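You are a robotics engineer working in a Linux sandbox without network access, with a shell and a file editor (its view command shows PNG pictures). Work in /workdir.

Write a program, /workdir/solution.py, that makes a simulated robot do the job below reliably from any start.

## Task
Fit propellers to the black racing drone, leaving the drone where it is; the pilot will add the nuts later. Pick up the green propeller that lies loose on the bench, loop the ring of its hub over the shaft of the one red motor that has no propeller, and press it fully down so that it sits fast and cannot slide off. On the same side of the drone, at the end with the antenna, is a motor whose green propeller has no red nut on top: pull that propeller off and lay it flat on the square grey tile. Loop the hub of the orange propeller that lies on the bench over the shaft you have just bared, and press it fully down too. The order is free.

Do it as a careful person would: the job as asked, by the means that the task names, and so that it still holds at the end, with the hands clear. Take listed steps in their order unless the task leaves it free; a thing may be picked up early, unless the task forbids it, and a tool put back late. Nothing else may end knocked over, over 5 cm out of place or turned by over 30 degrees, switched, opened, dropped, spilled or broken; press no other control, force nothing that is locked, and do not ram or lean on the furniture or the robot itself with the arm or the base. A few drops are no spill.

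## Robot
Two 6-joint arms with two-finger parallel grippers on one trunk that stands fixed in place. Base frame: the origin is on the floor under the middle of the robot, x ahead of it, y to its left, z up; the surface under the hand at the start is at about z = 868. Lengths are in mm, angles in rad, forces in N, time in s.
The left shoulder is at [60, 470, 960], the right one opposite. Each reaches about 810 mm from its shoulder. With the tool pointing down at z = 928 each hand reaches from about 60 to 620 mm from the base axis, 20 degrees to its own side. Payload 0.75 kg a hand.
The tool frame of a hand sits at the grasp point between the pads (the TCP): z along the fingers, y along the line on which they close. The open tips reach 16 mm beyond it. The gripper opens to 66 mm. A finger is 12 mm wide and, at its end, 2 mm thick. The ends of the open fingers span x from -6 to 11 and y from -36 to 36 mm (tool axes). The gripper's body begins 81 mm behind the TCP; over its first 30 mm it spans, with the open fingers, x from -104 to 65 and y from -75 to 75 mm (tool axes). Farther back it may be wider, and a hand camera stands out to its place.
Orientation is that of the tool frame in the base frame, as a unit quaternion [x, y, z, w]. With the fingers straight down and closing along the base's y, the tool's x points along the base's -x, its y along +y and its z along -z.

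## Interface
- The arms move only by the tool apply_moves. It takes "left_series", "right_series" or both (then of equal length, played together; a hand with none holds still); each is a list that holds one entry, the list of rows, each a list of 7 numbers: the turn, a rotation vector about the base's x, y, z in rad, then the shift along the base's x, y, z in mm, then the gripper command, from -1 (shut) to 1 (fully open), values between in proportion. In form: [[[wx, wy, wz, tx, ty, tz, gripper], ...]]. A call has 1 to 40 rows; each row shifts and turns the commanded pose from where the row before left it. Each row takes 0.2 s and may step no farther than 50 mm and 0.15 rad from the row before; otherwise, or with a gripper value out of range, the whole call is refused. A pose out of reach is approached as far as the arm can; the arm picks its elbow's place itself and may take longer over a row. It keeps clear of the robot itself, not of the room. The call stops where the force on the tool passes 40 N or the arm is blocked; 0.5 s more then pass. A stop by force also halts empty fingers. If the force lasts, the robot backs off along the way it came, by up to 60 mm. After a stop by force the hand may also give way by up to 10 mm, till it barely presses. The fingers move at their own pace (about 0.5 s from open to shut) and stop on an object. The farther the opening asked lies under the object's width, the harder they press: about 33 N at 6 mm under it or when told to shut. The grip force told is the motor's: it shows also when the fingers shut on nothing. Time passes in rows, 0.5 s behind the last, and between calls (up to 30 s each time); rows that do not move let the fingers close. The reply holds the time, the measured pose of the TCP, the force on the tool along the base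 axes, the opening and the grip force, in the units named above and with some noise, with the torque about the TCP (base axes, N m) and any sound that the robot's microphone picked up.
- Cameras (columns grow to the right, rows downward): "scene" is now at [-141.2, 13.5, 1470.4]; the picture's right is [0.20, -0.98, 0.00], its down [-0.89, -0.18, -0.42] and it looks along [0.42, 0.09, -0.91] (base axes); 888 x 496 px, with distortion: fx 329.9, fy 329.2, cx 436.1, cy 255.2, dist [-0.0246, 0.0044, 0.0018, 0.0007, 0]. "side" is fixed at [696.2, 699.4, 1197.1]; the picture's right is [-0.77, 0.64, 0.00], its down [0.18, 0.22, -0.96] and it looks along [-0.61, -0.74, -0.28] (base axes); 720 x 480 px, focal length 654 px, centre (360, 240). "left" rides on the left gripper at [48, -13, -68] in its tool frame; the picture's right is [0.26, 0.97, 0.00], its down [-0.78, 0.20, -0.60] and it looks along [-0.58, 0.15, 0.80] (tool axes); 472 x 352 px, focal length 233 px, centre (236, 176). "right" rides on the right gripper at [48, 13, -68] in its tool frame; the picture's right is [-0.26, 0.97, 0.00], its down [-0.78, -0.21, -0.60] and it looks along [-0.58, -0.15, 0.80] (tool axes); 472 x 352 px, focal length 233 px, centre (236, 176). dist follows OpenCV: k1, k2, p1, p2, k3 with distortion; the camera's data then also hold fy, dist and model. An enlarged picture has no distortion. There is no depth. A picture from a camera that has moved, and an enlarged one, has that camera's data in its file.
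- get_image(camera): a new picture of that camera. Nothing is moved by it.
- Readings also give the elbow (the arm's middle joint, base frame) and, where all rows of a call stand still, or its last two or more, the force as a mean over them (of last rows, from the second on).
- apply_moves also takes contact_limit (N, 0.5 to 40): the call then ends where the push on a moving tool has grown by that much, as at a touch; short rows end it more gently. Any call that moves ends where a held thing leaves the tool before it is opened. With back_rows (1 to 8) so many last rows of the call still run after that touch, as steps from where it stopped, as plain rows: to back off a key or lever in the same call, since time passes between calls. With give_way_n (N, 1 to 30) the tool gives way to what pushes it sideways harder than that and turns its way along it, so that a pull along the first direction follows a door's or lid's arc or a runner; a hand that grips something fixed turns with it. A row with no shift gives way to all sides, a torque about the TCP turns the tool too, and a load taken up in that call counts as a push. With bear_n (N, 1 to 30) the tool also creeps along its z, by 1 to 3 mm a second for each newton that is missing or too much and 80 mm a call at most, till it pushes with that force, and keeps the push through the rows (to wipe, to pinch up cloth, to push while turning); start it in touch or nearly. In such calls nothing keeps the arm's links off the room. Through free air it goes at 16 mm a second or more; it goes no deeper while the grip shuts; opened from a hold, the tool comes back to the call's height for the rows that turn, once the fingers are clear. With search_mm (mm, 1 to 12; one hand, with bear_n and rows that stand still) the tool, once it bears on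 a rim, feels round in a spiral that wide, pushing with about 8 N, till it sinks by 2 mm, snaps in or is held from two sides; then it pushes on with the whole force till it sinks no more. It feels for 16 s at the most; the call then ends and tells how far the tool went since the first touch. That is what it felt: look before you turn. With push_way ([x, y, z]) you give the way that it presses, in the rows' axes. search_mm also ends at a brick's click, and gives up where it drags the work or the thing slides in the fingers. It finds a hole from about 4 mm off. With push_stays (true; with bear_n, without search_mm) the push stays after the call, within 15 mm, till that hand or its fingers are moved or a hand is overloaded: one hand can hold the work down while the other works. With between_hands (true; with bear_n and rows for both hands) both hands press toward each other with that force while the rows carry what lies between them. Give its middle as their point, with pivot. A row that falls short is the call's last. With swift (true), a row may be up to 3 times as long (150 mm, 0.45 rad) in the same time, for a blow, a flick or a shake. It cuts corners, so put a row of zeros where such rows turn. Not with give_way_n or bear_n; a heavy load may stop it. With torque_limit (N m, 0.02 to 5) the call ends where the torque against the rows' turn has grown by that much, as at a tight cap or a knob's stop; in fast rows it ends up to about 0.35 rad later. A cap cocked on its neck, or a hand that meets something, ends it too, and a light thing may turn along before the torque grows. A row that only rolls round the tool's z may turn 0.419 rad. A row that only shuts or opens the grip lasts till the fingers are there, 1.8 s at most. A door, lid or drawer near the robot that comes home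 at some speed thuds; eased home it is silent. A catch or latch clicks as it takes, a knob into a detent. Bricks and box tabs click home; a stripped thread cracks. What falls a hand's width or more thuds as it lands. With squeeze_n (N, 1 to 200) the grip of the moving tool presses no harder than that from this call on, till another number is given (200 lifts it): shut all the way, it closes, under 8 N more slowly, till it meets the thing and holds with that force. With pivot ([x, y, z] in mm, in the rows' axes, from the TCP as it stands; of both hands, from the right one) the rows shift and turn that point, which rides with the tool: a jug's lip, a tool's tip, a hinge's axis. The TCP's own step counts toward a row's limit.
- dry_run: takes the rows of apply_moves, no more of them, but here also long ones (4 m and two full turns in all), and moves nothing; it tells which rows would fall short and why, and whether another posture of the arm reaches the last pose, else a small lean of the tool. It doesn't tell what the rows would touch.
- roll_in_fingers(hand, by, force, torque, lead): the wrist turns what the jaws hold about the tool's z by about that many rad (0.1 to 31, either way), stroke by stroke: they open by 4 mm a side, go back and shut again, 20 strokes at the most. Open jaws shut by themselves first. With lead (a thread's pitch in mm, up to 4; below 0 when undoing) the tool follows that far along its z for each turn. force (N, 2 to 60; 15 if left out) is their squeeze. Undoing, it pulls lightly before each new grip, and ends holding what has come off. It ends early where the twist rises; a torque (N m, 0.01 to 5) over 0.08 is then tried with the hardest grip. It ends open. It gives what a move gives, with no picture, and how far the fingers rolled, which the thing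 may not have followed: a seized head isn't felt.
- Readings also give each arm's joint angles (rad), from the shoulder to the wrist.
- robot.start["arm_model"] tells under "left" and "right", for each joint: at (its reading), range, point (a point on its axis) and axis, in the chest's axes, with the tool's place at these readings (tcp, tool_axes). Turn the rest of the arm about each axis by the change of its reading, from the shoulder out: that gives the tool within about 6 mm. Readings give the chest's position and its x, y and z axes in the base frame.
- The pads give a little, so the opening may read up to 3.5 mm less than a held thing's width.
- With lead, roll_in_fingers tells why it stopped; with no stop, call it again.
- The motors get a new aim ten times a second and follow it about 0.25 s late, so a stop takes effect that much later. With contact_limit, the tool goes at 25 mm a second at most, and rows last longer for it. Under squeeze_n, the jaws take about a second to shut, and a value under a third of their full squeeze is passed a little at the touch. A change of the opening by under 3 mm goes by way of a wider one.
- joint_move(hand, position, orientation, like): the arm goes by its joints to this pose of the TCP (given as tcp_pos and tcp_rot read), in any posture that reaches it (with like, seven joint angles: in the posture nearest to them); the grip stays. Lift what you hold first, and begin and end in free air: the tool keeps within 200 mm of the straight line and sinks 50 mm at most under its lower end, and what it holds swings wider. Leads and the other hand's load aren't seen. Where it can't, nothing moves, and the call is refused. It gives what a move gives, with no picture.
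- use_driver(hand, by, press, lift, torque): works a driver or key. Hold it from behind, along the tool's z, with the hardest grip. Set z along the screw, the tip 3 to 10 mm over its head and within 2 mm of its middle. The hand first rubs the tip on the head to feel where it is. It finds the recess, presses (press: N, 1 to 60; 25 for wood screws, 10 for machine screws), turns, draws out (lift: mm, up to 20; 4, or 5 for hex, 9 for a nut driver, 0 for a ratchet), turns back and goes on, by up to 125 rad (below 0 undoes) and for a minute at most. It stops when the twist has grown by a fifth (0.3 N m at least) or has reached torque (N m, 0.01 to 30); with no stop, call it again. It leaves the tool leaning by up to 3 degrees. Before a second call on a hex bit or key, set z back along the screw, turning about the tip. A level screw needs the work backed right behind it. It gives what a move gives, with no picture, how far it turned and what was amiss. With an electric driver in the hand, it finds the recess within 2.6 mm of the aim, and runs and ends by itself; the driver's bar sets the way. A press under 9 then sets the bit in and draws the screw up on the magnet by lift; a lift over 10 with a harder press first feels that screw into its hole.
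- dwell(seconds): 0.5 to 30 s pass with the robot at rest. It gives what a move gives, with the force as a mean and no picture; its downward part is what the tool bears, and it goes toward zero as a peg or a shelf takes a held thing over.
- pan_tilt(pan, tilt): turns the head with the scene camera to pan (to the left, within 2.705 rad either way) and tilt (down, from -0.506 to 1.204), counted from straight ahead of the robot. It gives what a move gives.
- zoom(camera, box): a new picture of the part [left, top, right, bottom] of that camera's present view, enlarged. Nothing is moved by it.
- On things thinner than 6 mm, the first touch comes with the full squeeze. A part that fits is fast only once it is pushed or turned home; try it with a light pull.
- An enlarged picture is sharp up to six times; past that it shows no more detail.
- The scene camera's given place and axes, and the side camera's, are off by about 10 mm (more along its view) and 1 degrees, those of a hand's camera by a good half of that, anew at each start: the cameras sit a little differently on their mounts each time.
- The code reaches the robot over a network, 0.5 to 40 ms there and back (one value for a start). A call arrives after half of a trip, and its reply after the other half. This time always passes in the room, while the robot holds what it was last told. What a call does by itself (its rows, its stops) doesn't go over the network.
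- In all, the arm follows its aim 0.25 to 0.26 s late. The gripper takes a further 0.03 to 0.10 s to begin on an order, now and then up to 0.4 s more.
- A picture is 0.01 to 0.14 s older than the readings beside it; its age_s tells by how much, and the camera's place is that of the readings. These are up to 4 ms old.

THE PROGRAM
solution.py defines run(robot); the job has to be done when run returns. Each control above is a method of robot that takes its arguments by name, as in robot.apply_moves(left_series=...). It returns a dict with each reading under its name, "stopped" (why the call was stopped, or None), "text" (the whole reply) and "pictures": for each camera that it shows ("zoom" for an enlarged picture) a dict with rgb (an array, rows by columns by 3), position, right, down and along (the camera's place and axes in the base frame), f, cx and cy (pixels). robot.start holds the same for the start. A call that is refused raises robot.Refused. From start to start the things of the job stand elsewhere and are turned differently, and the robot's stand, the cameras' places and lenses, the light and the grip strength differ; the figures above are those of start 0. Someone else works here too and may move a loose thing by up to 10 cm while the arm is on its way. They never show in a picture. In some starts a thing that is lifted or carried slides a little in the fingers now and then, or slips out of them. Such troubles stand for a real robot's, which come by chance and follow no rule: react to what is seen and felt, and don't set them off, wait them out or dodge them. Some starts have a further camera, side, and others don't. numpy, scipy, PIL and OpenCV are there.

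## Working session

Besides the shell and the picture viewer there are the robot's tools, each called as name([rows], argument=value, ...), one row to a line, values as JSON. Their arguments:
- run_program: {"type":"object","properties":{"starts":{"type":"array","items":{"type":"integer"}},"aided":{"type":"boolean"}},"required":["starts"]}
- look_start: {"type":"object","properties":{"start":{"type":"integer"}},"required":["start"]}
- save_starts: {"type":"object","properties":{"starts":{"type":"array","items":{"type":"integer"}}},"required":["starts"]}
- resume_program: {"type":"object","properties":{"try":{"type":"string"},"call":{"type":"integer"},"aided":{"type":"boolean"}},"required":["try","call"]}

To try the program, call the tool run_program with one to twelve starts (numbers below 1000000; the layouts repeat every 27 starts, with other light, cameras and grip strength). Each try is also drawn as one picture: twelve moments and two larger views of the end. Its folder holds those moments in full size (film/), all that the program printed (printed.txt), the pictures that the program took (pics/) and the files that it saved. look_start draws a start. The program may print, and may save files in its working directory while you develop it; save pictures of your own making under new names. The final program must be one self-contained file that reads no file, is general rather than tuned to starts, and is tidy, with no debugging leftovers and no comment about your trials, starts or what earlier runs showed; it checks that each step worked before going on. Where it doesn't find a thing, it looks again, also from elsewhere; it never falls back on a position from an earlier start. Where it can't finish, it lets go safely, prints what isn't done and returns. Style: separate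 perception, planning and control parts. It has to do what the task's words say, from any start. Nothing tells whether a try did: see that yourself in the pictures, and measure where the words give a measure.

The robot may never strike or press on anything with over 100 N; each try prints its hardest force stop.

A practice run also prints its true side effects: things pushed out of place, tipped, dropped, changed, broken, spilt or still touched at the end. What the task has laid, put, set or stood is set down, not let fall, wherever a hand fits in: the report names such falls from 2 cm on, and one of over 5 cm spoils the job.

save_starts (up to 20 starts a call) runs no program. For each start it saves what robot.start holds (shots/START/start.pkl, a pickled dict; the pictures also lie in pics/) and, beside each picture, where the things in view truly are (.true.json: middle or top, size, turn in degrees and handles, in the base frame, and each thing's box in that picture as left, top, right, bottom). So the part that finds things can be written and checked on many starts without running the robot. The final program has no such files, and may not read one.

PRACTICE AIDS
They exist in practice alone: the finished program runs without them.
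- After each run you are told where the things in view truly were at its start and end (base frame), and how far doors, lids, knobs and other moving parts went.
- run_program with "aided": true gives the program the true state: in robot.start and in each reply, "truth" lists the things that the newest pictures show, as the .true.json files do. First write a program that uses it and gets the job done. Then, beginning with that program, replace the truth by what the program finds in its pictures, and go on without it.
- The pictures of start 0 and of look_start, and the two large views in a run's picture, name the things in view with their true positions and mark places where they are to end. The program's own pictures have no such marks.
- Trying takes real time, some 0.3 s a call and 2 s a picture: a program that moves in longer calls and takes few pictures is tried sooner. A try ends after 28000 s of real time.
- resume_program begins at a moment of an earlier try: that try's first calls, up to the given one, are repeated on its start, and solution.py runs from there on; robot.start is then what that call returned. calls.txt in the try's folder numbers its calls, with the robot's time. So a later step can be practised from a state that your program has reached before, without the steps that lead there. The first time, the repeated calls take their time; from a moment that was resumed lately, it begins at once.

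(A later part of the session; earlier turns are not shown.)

```bash
cd /workdir; mkdir -p v; python3 -c "
from PIL import Image
for g in range(3):
    W=Image.new('RGB',(3*620,3*400))
    for i in range(9):
        im=Image.open(f'shots/{g*9+i}/pics/000_scene.png').crop((134,0,754,400))
        W.paste(im,((i%3)*620,(i//3)*400))
    W.save(f'v/m{g}.png')
"
```

```text
(no output)
```

View /workdir/v/m0.png

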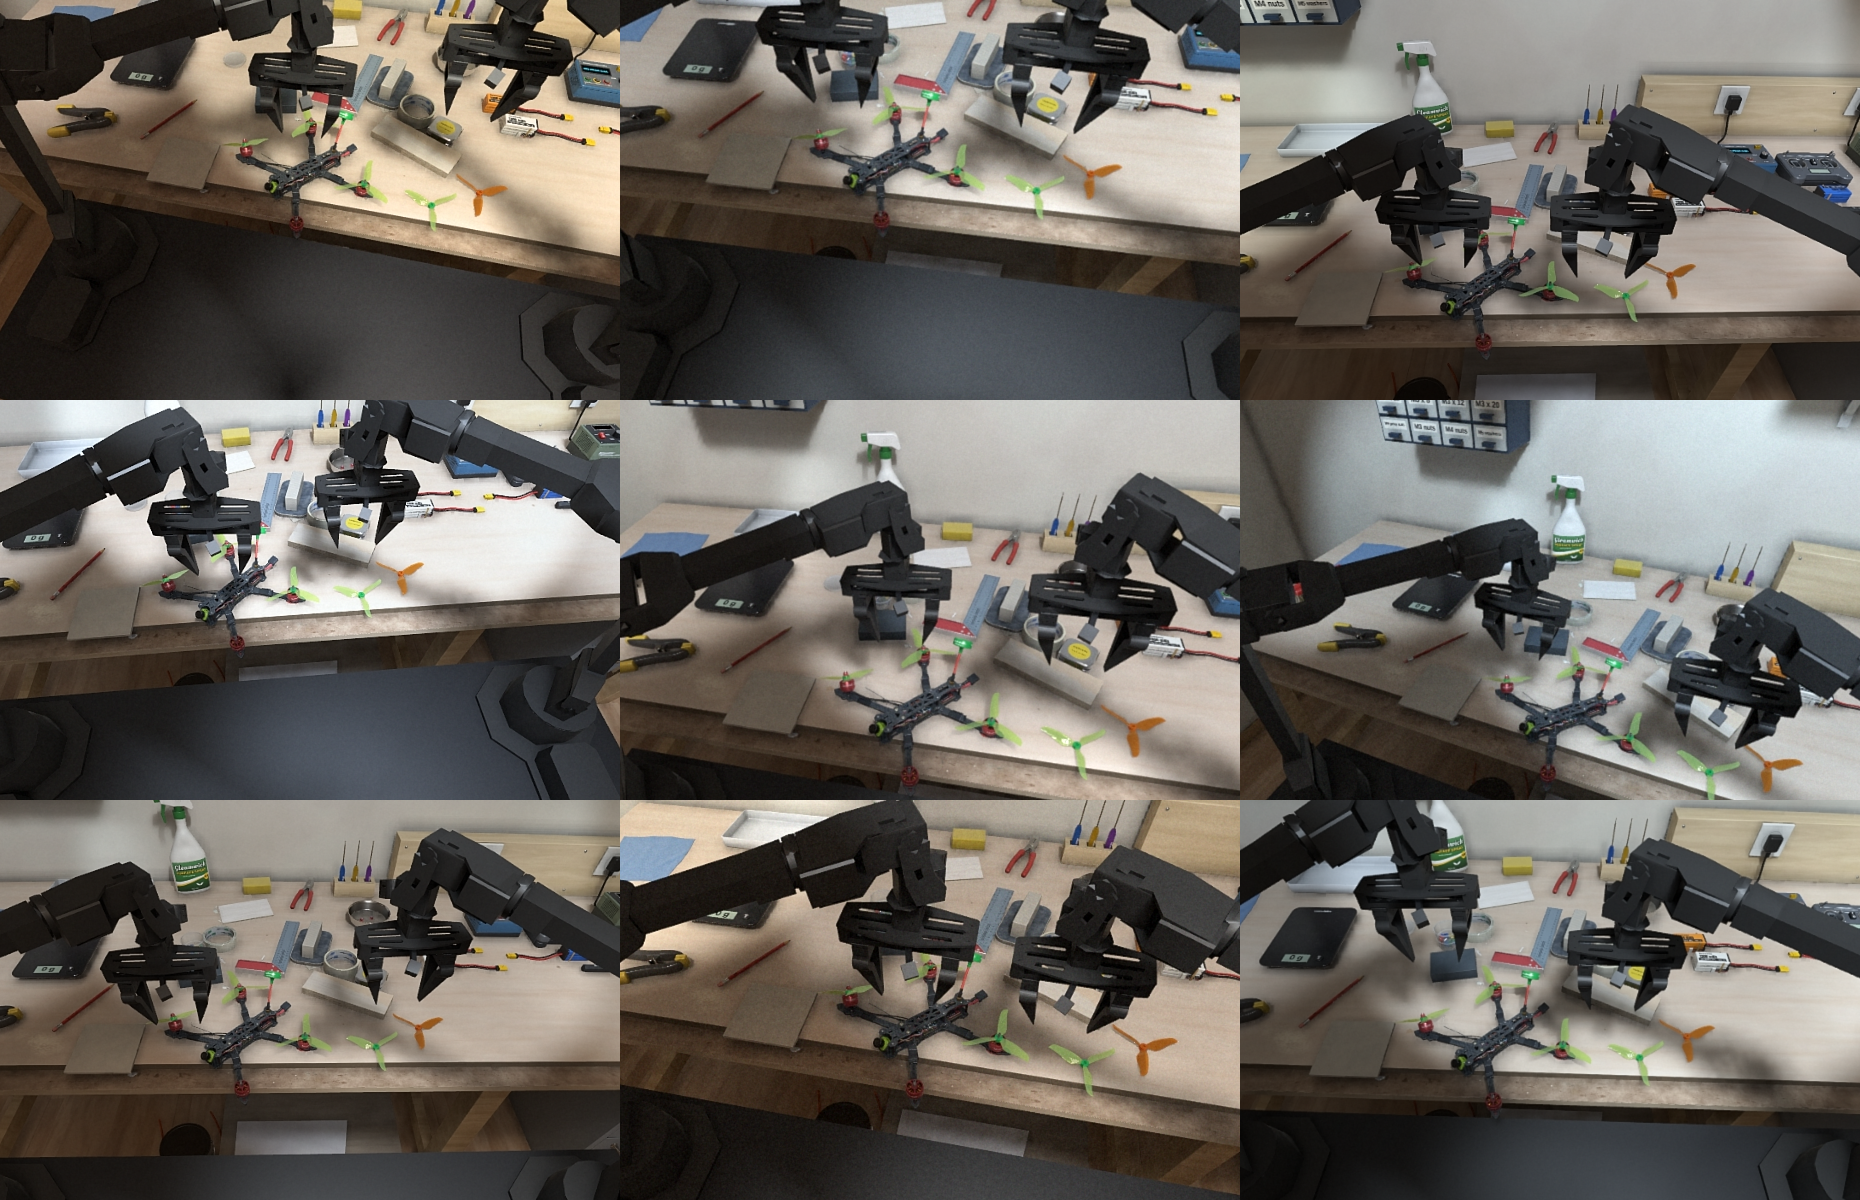

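View /workdir/shots/0/pics/000_side.png

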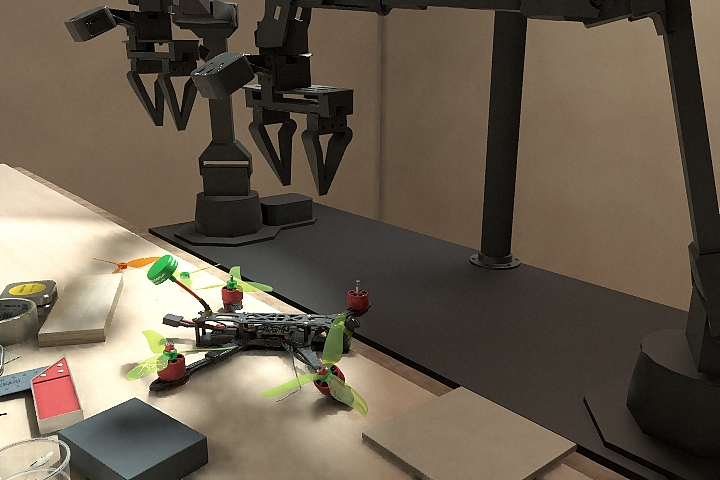

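```bash
cd /workdir; cat > solution.py <<'E'
import numpy as np, os, time
from scipy.spatial.transform import Rotation as Rot
def proj(p,X):
    d=np.array(X,float)-p['position']; z=d@p['along']
    return p['cx']+p['f']*(d@p['right'])/z, p['cy']+p['f']*(d@p['down'])/z
def show(r,h):
    print(r['time_s'],r['stopped'],r[h+'_tcp_pos'],r[h+'_tcp_rot'],r[h+'_wrist_force'],r[h+'_width'],list(r['pictures']))
def run(robot):
    print(os.getcwd(), os.listdir('.'))
    s=robot.start
    print([k for k in s], dir(robot))
    r=robot.apply_moves(left_series=[[[0,0,0,0,40,10,1]]*5],right_series=[[[0,0,0,0,-40,0,1]]*5])
    print(r['text']); print([k for k in r])
    for i in range(3):
        r=robot.apply_moves(right_series=[[[0,0,0,0,0,0,1]]*2]); show(r,'right')
    for i in range(6):
        r=robot.apply_moves(right_series=[[[0,0,0,1,0,0,1]]]); show(r,'right')
    for i in range(6):
        r=robot.apply_moves(right_series=[[[0,0,0,-1,0,0,1]]]); show(r,'right')
    r=robot.get_image(camera='scene'); print(r['text']); p=r['pictures']['scene']
    def z(cam,p,X,w):
        u,v=proj(p,X)
        r=robot.zoom(camera=cam,box=[u-w,v-w*.75,u+w,v+w*.75]); q=r['pictures']['zoom']
        print(r['text'][-300:],{k:(v if k!='rgb' else v.shape) for k,v in q.items()})
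    z('scene',p,(310,70,890),100)
    z('scene',p,(320,-220,873),70)
    p=robot.get_image(camera='side')['pictures']['side']
    z('side',p,(183,89,895),40)
    z('side',p,(298,-30,895),50)
    z('side',p,(321,99,895),130)
E
```

```text
(no output)
```

run_program(starts=[0], aided=true)

```text
start 0: the program ran to its end; ended at 14 s after 23 calls; force stops 0; side effects: none; picture: runs/003_start0/film.png
truly, at the start (base frame, mm): front left motor middle [183.0, 89.0, 889.0], turned to -0.0 degrees (shut 0.0, open 360.0); rear left propeller middle [310.0, -25.0, 901.0], turned -90.0 degrees; fireproof tile middle [299.0, 375.0, 871.0], turned -90.0 degrees; rear left motor middle [298.0, -30.0, 889.0], turned to -0.0 degrees (shut 0.0, open 360.0); drone antenna middle [404.0, 41.0, 940.0], turned -135.0 degrees; racing drone middle [321.0, 99.0, 887.0], turned -135.0 degrees; drone battery socket middle [396.0, 11.0, 889.0], turned to -0.0 degrees (shut 0.0, open 25.0); front right propeller nut middle [357.0, 244.0, 905.0], turned -85.0 degrees; front right propeller middle [350.0, 255.0, 899.0], turned -85.0 degrees; rear right propeller nut middle [448.0, 112.0, 908.0], turned -90.0 degrees; front right motor middle [345.0, 239.0, 890.0], turned to -0.0 degrees (shut 0.0, open 360.0); rear right propeller middle [447.0, 98.0, 901.0], turned -90.0 degrees; front left propeller middle [305.0, -172.0, 873.0], turned -30.0 degrees; rear right motor middle [448.0, 112.0, 889.0], turned to -0.0 degrees (shut 0.0, open 360.0); anticlockwise spare propeller middle [339.0, -285.0, 873.0], turned -90.0 degrees; plywood strip middle [452.0, -133.0, 877.0], turned -117.0 degrees
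truly, at the end (base frame, mm): front left motor middle [183.0, 89.0, 889.0], turned to -0.0 degrees (shut 0.0, open 360.0); rear left propeller middle [310.0, -25.0, 901.0], turned -90.0 degrees; fireproof tile middle [299.0, 375.0, 871.0], turned -90.0 degrees; rear left motor middle [298.0, -30.0, 889.0], turned to -0.0 degrees (shut 0.0, open 360.0); front right propeller nut middle [357.0, 244.0, 905.0], turned -85.0 degrees; front right propeller middle [350.0, 255.0, 899.0], turned -85.0 degrees; front right motor middle [345.0, 239.0, 890.0], turned to -0.0 degrees (shut 0.0, open 360.0); anticlockwise spare propeller middle [339.0, -285.0, 873.0], turned -90.0 degrees; front left propeller middle [305.0, -172.0, 873.0], turned -30.0 degrees; racing drone middle [321.0, 99.0, 887.0], turned -135.0 degrees; rear right propeller nut middle [448.0, 112.0, 908.0], turned -90.0 degrees; rear right propeller middle [447.0, 98.0, 901.0], turned -90.0 degrees; pencil middle [420.0, 460.0, 872.0], turned -30.0 degrees; drone antenna middle [404.0, 41.0, 940.0], turned -135.0 degrees; flight battery middle [558.0, -371.0, 883.0], turned -91.0 degrees; rear right motor middle [448.0, 112.0, 889.0], turned to -0.0 degrees (shut 0.0, open 360.0)
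truly, parts that move: front left motor turns from 0 (shut) to 360 (open) degrees: -0 at the start, -0 to -0 on the way, -0 at the end; rear left motor turns from 0 (shut) to 360 (open) degrees: -0 at the start, -0 to -0 on the way, -0 at the end; drone battery socket turns from 0 (shut) to 25 (open) degrees: -0 at the start, -0 to -0 on the way, -0 at the end; front right motor turns from 0 (shut) to 360 (open) degrees: -0 at the start, -0 to -0 on the way, -0 at the end; rear right motor turns from 0 (shut) to 360 (open) degrees: -0 at the start, -0 to -0 on the way, -0 at the end
-0.004, -0.008] [6.0, 4.2, 1.2] 66.1 []
5.9 None [319.2, -360.4, 1108.4] [-0.001, 1.0, -0.004, -0.007] [0.7, 1.5, -3.8] 66.1 []
6.7 None [319.2, -360.5, 1108.6] [-0.001, 1.0, -0.004, -0.007] [-0.1, 0.7, -4.4] 66.1 []
7.4 None [319.5, -361.0, 1108.9] [-0.001, 1.0, -0.002, -0.007] [-4.0, 0.2, -8.4] 66.1 []
8.2 None [319.5, -361.0, 1109.1] [0.0, 1.0, -0.003, -0.006] [-3.4, 0.0, -6.1] 66.1 []
8.9 None [320.8, -361.8, 1111.2] [0.0, 1.0, -0.001, -0.004] [-6.4, -1.3, -7.8] 66.1 []
9.7 None [320.7, -361.9, 1111.5] [0.0, 1.0, 0.0, -0.004] [-2.4, -0.7, -5.7] 66.1 []
10.4 None [320.7, -361.9, 1111.5] [0.0, 1.0, 0.0, -0.004] [4.5, 0.2, 1.6] 66.1 []
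11.2 None [320.6, -361.8, 1111.5] [0.0, 1.0, 0.0, -0.004] [9.4, 1.4, 5.3] 66.1 []
11.9 None [320.4, -361.8, 1111.4] [0.0, 1.0, 0.0, -0.005] [9.2, 3.8, 4.8] 66.1 []
12.7 None [320.0, -361.3, 1111.4] [0.0, 1.0, 0.0, -0.005] [9.5, 2.9, 4.1] 66.1 []
13.4 None [319.4, -361.0, 1110.9] [0.0, 1.0, -0.001, -0.006] [12.0, 3.0, 5.9] 66.1 []
taken
3.28 times; it has an f, cx and cy of its own {'position': array([-141.2,   13.5, 1470.4]), 'right': array([ 0.2008, -0.9796,  0.    ]), 'down': array([-0.8873, -0.1819, -0.4238]), 'along': array([ 0.4152,  0.0851, -0.9057]), 'f': 1082.4, 'cx': 390.5, 'cy': 500.4, 'age_s': 0.048, 'rgb': (498, 888, 3)}
4.66 times; it has an f, cx and cy of its own {'position': array([-141.2,   13.5, 1470.4]), 'right': array([ 0.2008, -0.9796,  0.    ]), 'down': array([-0.8873, -0.1819, -0.4238]), 'along': array([ 0.4152,  0.0851, -0.9057]), 'f': 1538.5, 'cx': -256.4, 'cy': 499.0, 'age_s': 0.018, 'rgb': (498, 888, 3)}
8.00 times; it has an f, cx and cy of its own {'position': array([ 696.2,  699.4, 1197.1]), 'right': array([-0.768 ,  0.6404,  0.    ]), 'down': array([ 0.1798,  0.2157, -0.9598]), 'along': array([-0.6147, -0.7371, -0.2808]), 'f': 5236.0, 'cx': 340.0, 'cy': -166.4, 'age_s': 0.085, 'rgb': (480, 720, 3)}
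6.40 times; it has an f, cx and cy of its own {'position': array([ 696.2,  699.4, 1197.1]), 'right': array([-0.768 ,  0.6404,  0.    ]), 'down': array([ 0.1798,  0.2157, -0.9598]), 'along': array([-0.6147, -0.7371, -0.2808]), 'f': 4188.8, 'cx': 1138.9, 'cy': -55.0, 'age_s': 0.068, 'rgb': (480, 720, 3)}
2.46 times; it has an f, cx and cy of its own {'position': array([ 696.2,  699.4, 1197.1]), 'right': array([-0.768 ,  0.6404,  0.    ]), 'down': array([ 0.1798,  0.2157, -0.9598]), 'along': array([-0.6147, -0.7371, -0.2808]), 'f': 1611.1, 'cx': 564.8, 'cy': 42.3, 'age_s': 0.062, 'rgb': (480, 720, 3)}
```

```bash
cd /workdir; ls runs/003_start0 runs/003_start0/pics; head -c 5000 runs/003_start0/printed.txt; cat runs/003_start0/calls.txt | head
```

```text
runs/003_start0:
calls.txt
film
film.png
pics
printed.txt
solution.py

runs/003_start0/pics:
000_left.json
000_left.png
000_right.json
000_right.png
000_scene.json
000_scene.png
000_side.json
000_side.png
019_scene.json
019_scene.png
020_zoom.json
020_zoom.png
021_zoom.json
021_zoom.png
022_side.json
022_side.png
023_zoom.json
023_zoom.png
024_zoom.json
024_zoom.png
025_zoom.json
025_zoom.png
/workdir/runs/003_start0 ['.link', 'solution.py', 'printed.txt', 'pics']
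['stopped', 'text', 'time_s', 'left_tcp_pos', 'left_tcp_rot', 'left_wrist_force', 'left_wrist_torque', 'left_width', 'left_finger_force', 'left_joint angles', 'left_elbow', 'right_tcp_pos', 'right_tcp_rot', 'right_wrist_force', 'right_wrist_torque', 'right_width', 'right_finger_force', 'right_joint angles', 'right_elbow', 'chest position', 'chest axes', 'head pan, tilt', 'truth', 'pictures', 'arm_model'] ['Refused', '__class__', '__delattr__', '__dict__', '__dir__', '__doc__', '__eq__', '__firstlineno__', '__format__', '__ge__', '__getattr__', '__getattribute__', '__getstate__', '__gt__', '__hash__', '__init__', '__init_subclass__', '__le__', '__lt__', '__module__', '__ne__', '__new__', '__reduce__', '__reduce_ex__', '__repr__', '__setattr__', '__sizeof__', '__static_attributes__', '__str__', '__subclasshook__', '__weakref__', '_answer', '_n', 'start']
time_s: 1.6
left_tcp_pos: [279.7, 288.7, 1108.9]
left_tcp_rot: [0.001, 1.0, 0.005, -0.004]
left_wrist_force: [8.7, -8.9, 5.9]
left_wrist_torque: [-0.23, -0.27, 0.05]
left_width: 66.1
left_finger_force: 0.0
left_joint angles: [0.691, -0.227, 0.0, 1.653, 0.0, 1.728, 0.688]
left_elbow: [53.0, 475.9, 1266.0]
right_tcp_pos: [319.3, -358.5, 1108.4]
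right_tcp_rot: [-0.002, 1.0, -0.004, -0.007]
right_wrist_force: [11.1, 5.6, 5.6]
right_wrist_torque: [-0.04, -0.09, -0.05]
right_width: 66.1
right_finger_force: 0.0
right_joint angles: [0.407, -0.234, 0.0, 1.662, -0.002, 1.73, 0.403]
right_elbow: [49.0, -475.0, 1266.0]
left joints allow a turn about the tool's z of: [3.665, -2.269]
right joints allow a turn about the tool's z of: [2.618, -3.316]
chest position: [-0.0, 0.1, 960.0]
chest axes: [[1.0, 0.0, 0.0], [0.0, 1.0, 0.0], [0.0, 0.0, 1.0]]
head pan, tilt: [0.202, 1.133]
['stopped', 'text', 'time_s', 'left_tcp_pos', 'left_tcp_rot', 'left_wrist_force', 'left_wrist_torque', 'left_width', 'left_finger_force', 'left_joint angles', 'left_elbow', 'right_tcp_pos', 'right_tcp_rot', 'right_wrist_force', 'right_wrist_torque', 'right_width', 'right_finger_force', 'right_joint angles', 'right_elbow', "left joints allow a turn about the tool's z of", "right joints allow a turn about the tool's z of", 'chest position', 'chest axes', 'head pan, tilt', 'truth', 'pictures']
2.5 None [319.2, -359.6, 1108.5] [-0.001, 1.0, -0.004, -0.007] [11.0, 6.4, 5.9] 66.1 []
3.5 None [319.1, -359.7, 1108.5] [-0.001, 1.0, -0.004, -0.007] [11.9, 5.7, 6.6] 66.1 []
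4.4 None [319.0, -359.8, 1108.4] [-0.001, 1.0, -0.004, -0.008] [11.1, 5.0, 5.2] 66.1 []
5.2 None [318.9, -359.9, 1108.4] [-0.001, 1.0, -0.004, -0.008] [6.0, 4.2, 1.2] 66.1 []
5.9 None [319.2, -360.4, 1108.4] [-0.001, 1.0, -0.004, -0.007] [0.7, 1.5, -3.8] 66.1 []
6.7 None [319.2, -360.5, 1108.6] [-0.001, 1.0, -0.004, -0.007] [-0.1, 0.7, -4.4] 66.1 []
7.4 None [319.5, -361.0, 1108.9] [-0.001, 1.0, -0.002, -0.007] [-4.0, 0.2, -8.4] 66.1 []
8.2 None [319.5, -361.0, 1109.1] [0.0, 1.0, -0.003, -0.006] [-3.4, 0.0, -6.1] 66.1 []
8.9 None [320.8, -361.8, 1111.2] [0.0, 1.0, -0.001, -0.004] [-6.4, -1.3, -7.8] 66.1 []
9.7 None [320.7, -361.9, 1111.5] [0.0, 1.0, 0.0, -0.004] [-2.4, -0.7, -5.7] 66.1 []
10.4 None [320.7, -361.9, 1111.5] [0.0, 1.0, 0.0, -0.004] [4.5, 0.2, 1.6] 66.1 []
11.2 None [320.6, -361.8, 1111.5] [0.0, 1.0, 0.0, -0.004] [9.4, 1.4, 5.3] 66.1 []
11.9 None [320.4, -361.8, 1111.4] [0.0, 1.0, 0.0, -0.005] [9.2, 3.8, 4.8] 66.1 []
12.7 None [320.0, -361.3, 1111.4] [0.0, 1.0, 0.0, -0.005] [9.5, 2.9, 4.1] 66.1 []
13.4 None [319.4, -361.0, 1110.9] [0.0, 1.0, -0.001, -0.006] [12.0, 3.0, 5.9] 66.1 []
taken
3.28 times; it has an f, cx and cy of its own {'position': array([-141.2,   13.5, 1470.4]), 'right': array([ 0.2008, -0.9796,  0.    ]), 'down': array([-0.8873, -0.1819, -0.4238]), 'along': array([ 0.4152,  0.0851, -0.9057]), 'f': 1082.4, 'cx': 390.5, 'cy': 500.4, 'age_s': 0.048, 'rgb': (498, 888, 3)}
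4.66 times; it has an f, cx and cy of its own {'position': array([-141.2,   13.5, 1470.4]), 'right': array([ 0.2008, -0.9796,  0.    ]), 'down': array([-0.8873, -0.1819, -0.4238]), 'along': array([ 0.4152,  0.0851, -0.9057]), 'f': 1538.5, 'cx': -256.4, 'cy': 499.0, 'age_s': 0.018, 'rgb': (498, 888, 3)}
8.00 times; it has an f, cx and cy of its own {'position': array([ 696.2,  699.4, 1197.1]), 'right': array([-0.768 ,  0.6404,  0.    ]), 'down': array([ 0.1798,  0.2157, -0.9598]), 'along': array([-0.6147, -0.7371, -0.2808]), 'f': 5236.0, 'cx': 340.0, 'cy': -166.4, 'age_s': 0.085, 'rgb': (480, 720, 3)}
6.40 times; it has an f, cx and cy of its own {'position': array([ 696.2,  699.4, 1197.1]), 'right': array([-0.768 ,  0.6404,  0.    ]), 'down': array([ 0.1798,  0.2157, -0.9598]), 'along': array([-0.6147, -0.7371, -0.2808]), 'f': 4188.8, 'cx': 1138.9, 'cy': -55.0, 'age_s': 0.068, 'rgb': (480, 720, 3)}
2.46 times; it has an f, cx and cy of its own {'position': array([ 696.2,  699.4, 1197.1]), 'right': array([-0.768 ,  0.6404,  0.    ]), 'down': array([ 0.1798,  0.2157, -0.9598]), 'a1 1.6 s apply_moves
2 2.5 s apply_moves
3 3.5 s apply_moves
4 4.4 s apply_moves
5 5.2 s apply_moves
6 5.9 s apply_moves
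7 6.7 s apply_moves
8 7.4 s apply_moves
9 8.2 s apply_moves
10 8.9 s apply_moves
```

```bash
cd /workdir; cat > mont.py <<'E'
import sys
from PIL import Image, ImageDraw
def mont(files,out,cols=3,w=None):
    ims=[Image.open(f).convert('RGB') for f in files]
    w=w or max(i.width for i in ims)
    ims=[i.resize((w,int(i.height*w/i.width)),Image.LANCZOS) if i.width!=w else i for i in ims]
    h=max(i.height for i in ims); rows=(len(ims)+cols-1)//cols
    W=Image.new('RGB',(w*cols,h*rows))
    for k,(i,f) in enumerate(zip(ims,files)):
        ImageDraw.Draw(i).text((3,3),f.split('/')[-1][:-4],fill=(255,255,0))
        W.paste(i,((k%cols)*w,(k//cols)*h))
    W.save(out)
if __name__=='__main__':
    mont(sys.argv[4:],sys.argv[1],int(sys.argv[2]),int(sys.argv[3]) or None)
E
P=runs/003_start0/pics; python3 mont.py v/a.png 2 800 $P/020_zoom.png $P/021_zoom.png $P/023_zoom.png $P/024_zoom.png $P/025_zoom.png $P/019_scene.png
```

```text
(no output)
```

View /workdir/v/a.png

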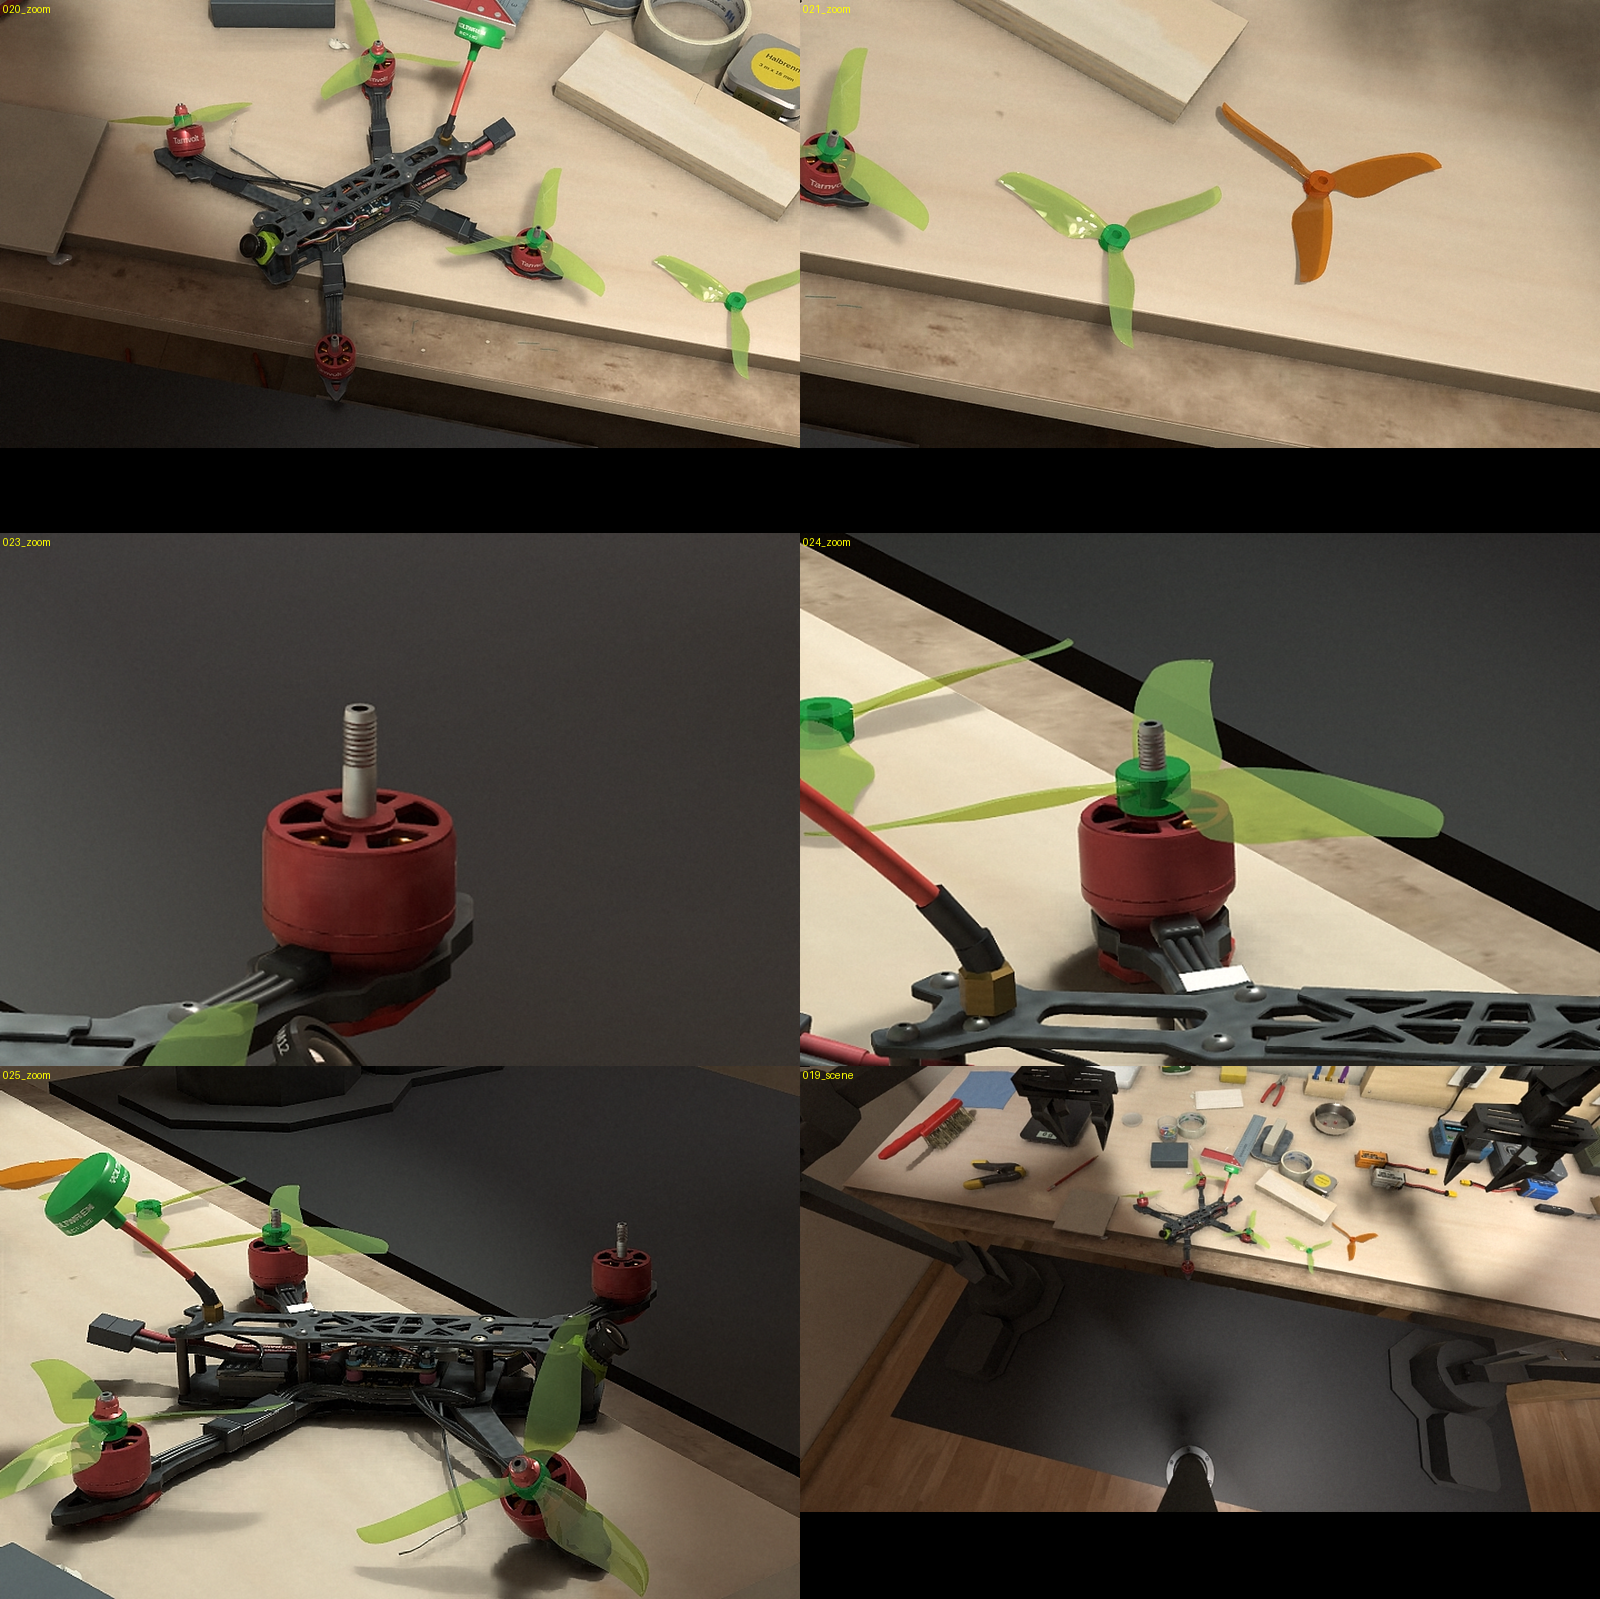

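```bash
cd /workdir; cat > lib0.py <<'E'
import numpy as np, cv2, json
from scipy.spatial.transform import Rotation as Rot
np.set_printoptions(precision=2,suppress=True,linewidth=200)
def proj(p,X):
    d=np.array(X,float)-p['position']; z=d@p['along']
    return np.stack([p['cx']+p['f']*(d@p['right'])/z, p['cy']+p['f']*(d@p['down'])/z],-1)
def ray(p,uv):
    uv=np.array(uv,float)
    return p['along']+((uv[...,0:1]-p['cx'])*p['right']+(uv[...,1:2]-p['cy'])*p['down'])/p['f']
def onplane(p,uv,z):
    d=ray(p,uv); return p['position']+d*((z-p['position'][2])/d[...,2:3])
def load(f):
    p=json.load(open(f+'.json'))
    for k in ('position','right','down','along'): p[k]=np.array(p[k])
    p['rgb']=cv2.imread(f+'.png')[...,::-1].copy(); return p
def topview(p,c,half,res):
    n=int(2*half/res); i,j=np.mgrid[:n,:n]
    X=np.stack([c[0]+half-i*res,c[1]+half-j*res,np.full(i.shape,c[2])],-1)
    uv=proj(p,X).astype(np.float32)
    return cv2.remap(p['rgb'],uv[...,0]-.5,uv[...,1]-.5,cv2.INTER_CUBIC)
def toolR(yaw,lean=0.):
    """yaw: heading of tool x (camera side); lean>0: fingers point towards the camera side"""
    x=np.array([np.cos(yaw),np.sin(yaw),0.]); z=np.array([0,0,-1.]); y=np.cross(z,x)
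    return np.stack([x*np.cos(lean)-z*np.sin(lean),y,z*np.cos(lean)+x*np.sin(lean)],1)
class Arm:
    def __init__(s,bot,h):
        s.b=bot; s.h=h; r=bot.last
        s.cp=s.pos.copy(); s.cR=s.R.copy(); s.g=1.
    @property
    def pos(s): return np.array(s.b.last[s.h+'_tcp_pos'])
    @property
    def R(s): return Rot.from_quat(s.b.last[s.h+'_tcp_rot']).as_matrix()
    @property
    def F(s): return np.array(s.b.last[s.h+'_wrist_force'])
    @property
    def T(s): return np.array(s.b.last[s.h+'_wrist_torque'])
    @property
    def q(s): return np.array(s.b.last[s.h+'_joint angles'])
    @property
    def width(s): return s.b.last[s.h+'_width']
    def rows(s,p,R,step=40.,rs=.12,n=None):
        d=np.array(p,float)-s.cp; w=Rot.from_matrix(R@s.cR.T).as_rotvec()
        n=n or max(1,int(np.ceil(max(np.linalg.norm(d)/step,np.linalg.norm(w)/rs))))
        s.cp=np.array(p,float); s.cR=R
        return [[*map(float,w/n),*map(float,d/n),s.g]]*n
    def play(s,rows,**k):
        while rows:
            r=s.b.do('apply_moves',**{s.h+'_series':[rows[:40]]},**k); rows=rows[40:]
            if r['stopped']: break
        return r
    def go(s,p,R=None,step=40.,rs=.12,n=None,**k):
        return s.play(s.rows(p,s.cR if R is None else R,step,rs,n),**k)
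    def by(s,d,**k): return s.go(s.cp+np.array(d,float),**k)
    def grip(s,w,n=2,**k):
        s.g=float(np.clip(w/33-1,-1,1)); return s.play([[0,0,0,0,0,0,s.g]]*n,**k)
    def show(s,t=''):
        r=s.b.last
        print(f"[{s.b.n}] {t} t={r['time_s']} {s.h} pos",s.pos,'cmd-pos',s.cp-s.pos,'rot err',np.degrees(Rot.from_matrix(s.cR@s.R.T).as_rotvec()),'F',s.F,'T',s.T,'w',s.width,r[s.h+'_finger_force'],r['stopped'])
class Bot:
    def __init__(s,robot):
        s.r=robot; s.last=robot.start; s.n=0; s.truth={}; s.note(robot.start)
        s.L=Arm(s,'left'); s.Rt=Arm(s,'right')
    def note(s,r):
        t=r.get('truth') or []
        if isinstance(t,dict): t=t.get('things',[])
        for x in t: s.truth[x['name']]=x
    def do(s,name,**k):
        r=getattr(s.r,name)(**k); s.n+=1; s.note(r)
        if 'left_tcp_pos' in r: s.last=r
        return r
    def pic(s,cam): return s.do('get_image',camera=cam)['pictures'][cam]
    def zoom(s,cam,uv,mag):
        W,H={'scene':(888,496),'side':(720,480)}.get(cam,(472,352))
        w,h=W/mag/2,H/mag/2; u=min(max(uv[0],w),W-w); v=min(max(uv[1],h),H-h)
        return s.do('zoom',camera=cam,box=[float(u-w),float(v-h),float(u+w),float(v+h)])['pictures']['zoom']
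    def cam(s,h):
        a=s.L if h=='left' else s.Rt; sg=-1 if h=='left' else 1; R=a.R
        return dict(position=a.pos+R@[48,13*sg,-68],right=R@[-.26*sg,.97,0],down=R@[-.78,-.2*sg,-.6],along=R@[-.58,-.15*sg,.8],f=233,cx=236,cy=176)
    def look(s,cam,X,mag):
        p=s.cam(cam) if cam in('left','right') else s.r.start['pictures'][cam] if cam in s.r.start.get('pictures',{}) else SIDE
        return s.zoom(cam,proj(p,X),mag)
SIDE=dict(position=np.array([696.2,699.4,1197.1]),right=np.array([-0.768,0.6404,0.0]),down=np.array([0.1798,0.2157,-0.9598]),along=np.array([-0.6147,-0.7371,-0.2808]),f=654.5,cx=360.0,cy=240.0)
E
python3 -c "
from lib0 import *
p=load('runs/003_start0/pics/021_zoom')
a=topview(p,(320,-230,872),140,.35)
p=load('runs/003_start0/pics/020_zoom')
b=topview(p,(310,90,903),200,.5)
for im,c,h,res in((a,(320,-230),140,.35),(b,(310,90),200,.5)):
  for x in range(100,600,50):
    i=int((c[0]+h-x)/res); cv2.line(im,(0,i),(10,i),(255,255,0)); cv2.putText(im,str(x),(12,i+4),0,.4,(255,255,0))
  for y in range(-400,400,50):
    j=int((c[1]+h-y)/res); cv2.line(im,(j,0),(j,10),(0,0,255)); cv2.putText(im,str(y),(j-10,24),0,.4,(0,0,255))
cv2.imwrite('v/a.png',np.hstack([b,a])[...,::-1])
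"
```

```text
(no output)
```

View /workdir/v/a.png

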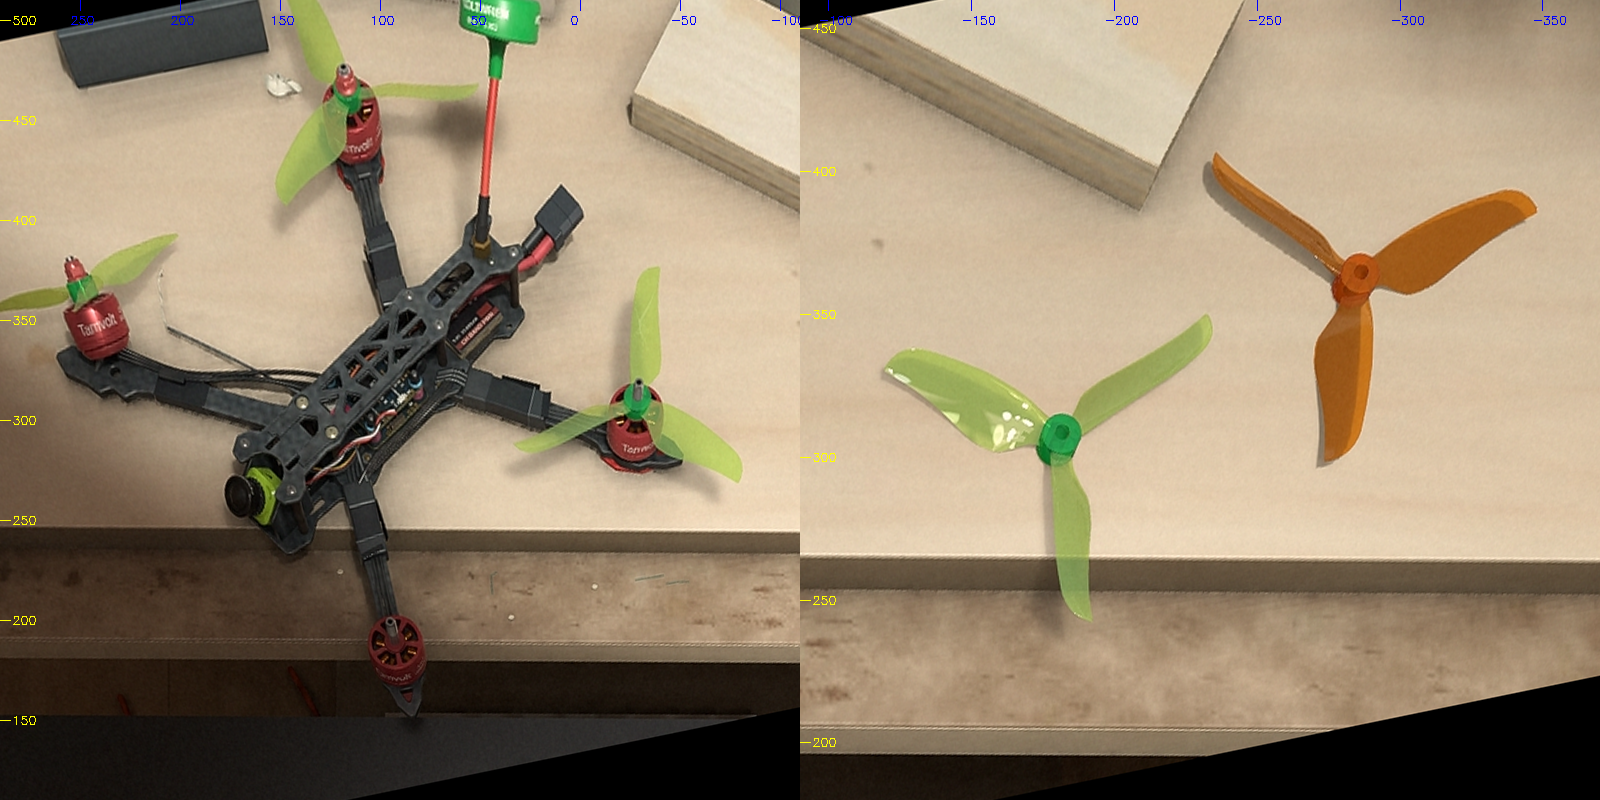

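```bash
cd /workdir; cat > solution.py <<'E'
import sys; sys.path.insert(0,'/workdir')
from lib0 import *
def run(robot):
    b=Bot(robot); R=b.Rt; L=b.L
    L.by([0,150,30])
    R.go([305,-182,1000],toolR(np.radians(240))); R.grip(66); R.show()
    b.pic('right')
    b.look('side',R.pos,4)
    b.look('scene',R.pos,5)
    R.grip(0,4); R.show(); b.pic('right'); b.look('right',R.pos+[0,0,-12],4)
    R.grip(24,4); R.show()
    R.go([305,-182,920]); R.grip(24); R.show()
    b.pic('right'); b.look('right',[305,-182,872],3)
    b.look('side',R.pos,6)
    R.go([305,-182,1000]);
    R.go([183,89,1000],toolR(np.radians(250),-.2)); R.go([183,89,950]); R.grip(24); R.show()
    b.pic('right'); b.look('right',[183,89,900],3)
    b.look('side',R.pos,6)
E
```

```text
(no output)
```

run_program(starts=[0], aided=true)

```text
start 0: the program ran to its end; ended at 16 s after 22 calls; force stops 0; side effects: none; picture: runs/004_start0/film.png
truly, at the start (base frame, mm): front left motor middle [183.0, 89.0, 889.0], turned to -0.0 degrees (shut 0.0, open 360.0); rear left propeller middle [310.0, -25.0, 901.0], turned -90.0 degrees; fireproof tile middle [299.0, 375.0, 871.0], turned -90.0 degrees; rear left motor middle [298.0, -30.0, 889.0], turned to -0.0 degrees (shut 0.0, open 360.0); drone antenna middle [404.0, 41.0, 940.0], turned -135.0 degrees; racing drone middle [321.0, 99.0, 887.0], turned -135.0 degrees; drone battery socket middle [396.0, 11.0, 889.0], turned to -0.0 degrees (shut 0.0, open 25.0); front right propeller nut middle [357.0, 244.0, 905.0], turned -85.0 degrees; front right propeller middle [350.0, 255.0, 899.0], turned -85.0 degrees; rear right propeller nut middle [448.0, 112.0, 908.0], turned -90.0 degrees; front right motor middle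 [345.0, 239.0, 890.0], turned to -0.0 degrees (shut 0.0, open 360.0); rear right propeller middle [447.0, 98.0, 901.0], turned -90.0 degrees; front left propeller middle [305.0, -172.0, 873.0], turned -30.0 degrees; rear right motor middle [448.0, 112.0, 889.0], turned to -0.0 degrees (shut 0.0, open 360.0); anticlockwise spare propeller middle [339.0, -285.0, 873.0], turned -90.0 degrees; plywood strip middle [452.0, -133.0, 877.0], turned -117.0 degrees
truly, at the end (base frame, mm): front left motor middle [183.0, 89.0, 889.0], turned to -0.0 degrees (shut 0.0, open 360.0); rear left propeller middle [310.0, -25.0, 901.0], turned -90.0 degrees; fireproof tile middle [299.0, 375.0, 871.0], turned -90.0 degrees; rear left motor middle [298.0, -30.0, 889.0], turned to -0.0 degrees (shut 0.0, open 360.0); wood crumb middle [222.0, 33.0, 851.0], turned -90.0 degrees; racing drone middle [321.0, 99.0, 887.0], turned -135.0 degrees; front right propeller nut middle [357.0, 244.0, 905.0], turned -85.0 degrees; front right propeller middle [350.0, 255.0, 899.0], turned -85.0 degrees; front right motor middle [345.0, 239.0, 890.0], turned to -0.0 degrees (shut 0.0, open 360.0); drone battery socket middle [396.0, 11.0, 889.0], turned to -0.0 degrees (shut 0.0, open 25.0); drone antenna middle [404.0, 41.0, 940.0], turned -135.0 degrees; rear right propeller nut middle [448.0, 112.0, 908.0], turned -90.0 degrees; rear right propeller middle [447.0, 98.0, 901.0], turned -90.0 degrees; rear right motor middle [448.0, 112.0, 889.0], turned to -0.0 degrees (shut 0.0, open 360.0); front left propeller middle [305.0, -172.0, 873.0], turned -30.0 degrees; tape wad middle [485.0, 152.0, 871.0], turned -90.0 degrees
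truly, parts that move: front left motor turns from 0 (shut) to 360 (open) degrees: -0 at the start, -0 to -0 on the way, -0 at the end; rear left motor turns from 0 (shut) to 360 (open) degrees: -0 at the start, -0 to -0 on the way, -0 at the end; drone battery socket turns from 0 (shut) to 25 (open) degrees: -0 at the start, -0 to -0 on the way, -0 at the end; front right motor turns from 0 (shut) to 360 (open) degrees: -0 at the start, -0 to -0 on the way, -0 at the end; rear right motor turns from 0 (shut) to 360 (open) degrees: -0 at the start, -0 to -0 on the way, -0 at the end; tape measure hook slides from 0 (shut) to 50 (open) mm: -0 at the start, -0 to -0 on the way, -0 at the end
[3]  t=4.7 right pos [ 304.3 -181.9  995.4] cmd-pos [ 0.7 -0.1  4.6] rot err [ 0.78 -1.8   0.1 ] F [10.7 12.3  3.6] T [-0.3   0.12 -0.02] w 66.1 0.0 None
[7]  t=6.6 right pos [ 304.2 -182.4  994.7] cmd-pos [0.8 0.4 5.3] rot err [ 0.56 -1.66  0.1 ] F [ 6.7  8.3 -0.7] T [-0.22  0.25 -0.01] w 0.0 26.1 None
[10]  t=9.1 right pos [ 304.6 -182.7  994.8] cmd-pos [0.4 0.7 5.2] rot err [ 0.6 -1.5 -0. ] F [-0.7 -2.5 -1.1] T [ 0.13 -0.02 -0.02] w 24.1 0.0 None
[12]  t=11.0 right pos [ 304.6 -181.   927. ] cmd-pos [ 0.4 -1.  -7. ] rot err [-0.79 -0.46 -0.  ] F [0.1 1.  5.9] T [-0.35  0.16  0.01] w 24.1 0.1 None
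[19]  t=16.1 right pos [181.6  88.4 945.5] cmd-pos [1.4 0.6 4.5] rot err [ 0.52 -0.84 -0.35] F [ 2.5 10.6  4.8] T [-0.32  0.15  0.06] w 24.1 0.0 None
```

```bash
cd /workdir; P=runs/004_start0/pics; ls $P/*.png | tail -n +5;  python3 mont.py v/a.png 3 600 $(ls $P/*.png | tail -n +5)
```

```text
runs/004_start0/pics/004_right.png
runs/004_start0/pics/005_zoom.png
runs/004_start0/pics/006_zoom.png
runs/004_start0/pics/009_right.png
runs/004_start0/pics/010_zoom.png
runs/004_start0/pics/014_right.png
runs/004_start0/pics/015_zoom.png
runs/004_start0/pics/016_zoom.png
runs/004_start0/pics/022_right.png
runs/004_start0/pics/023_zoom.png
runs/004_start0/pics/024_zoom.png
```

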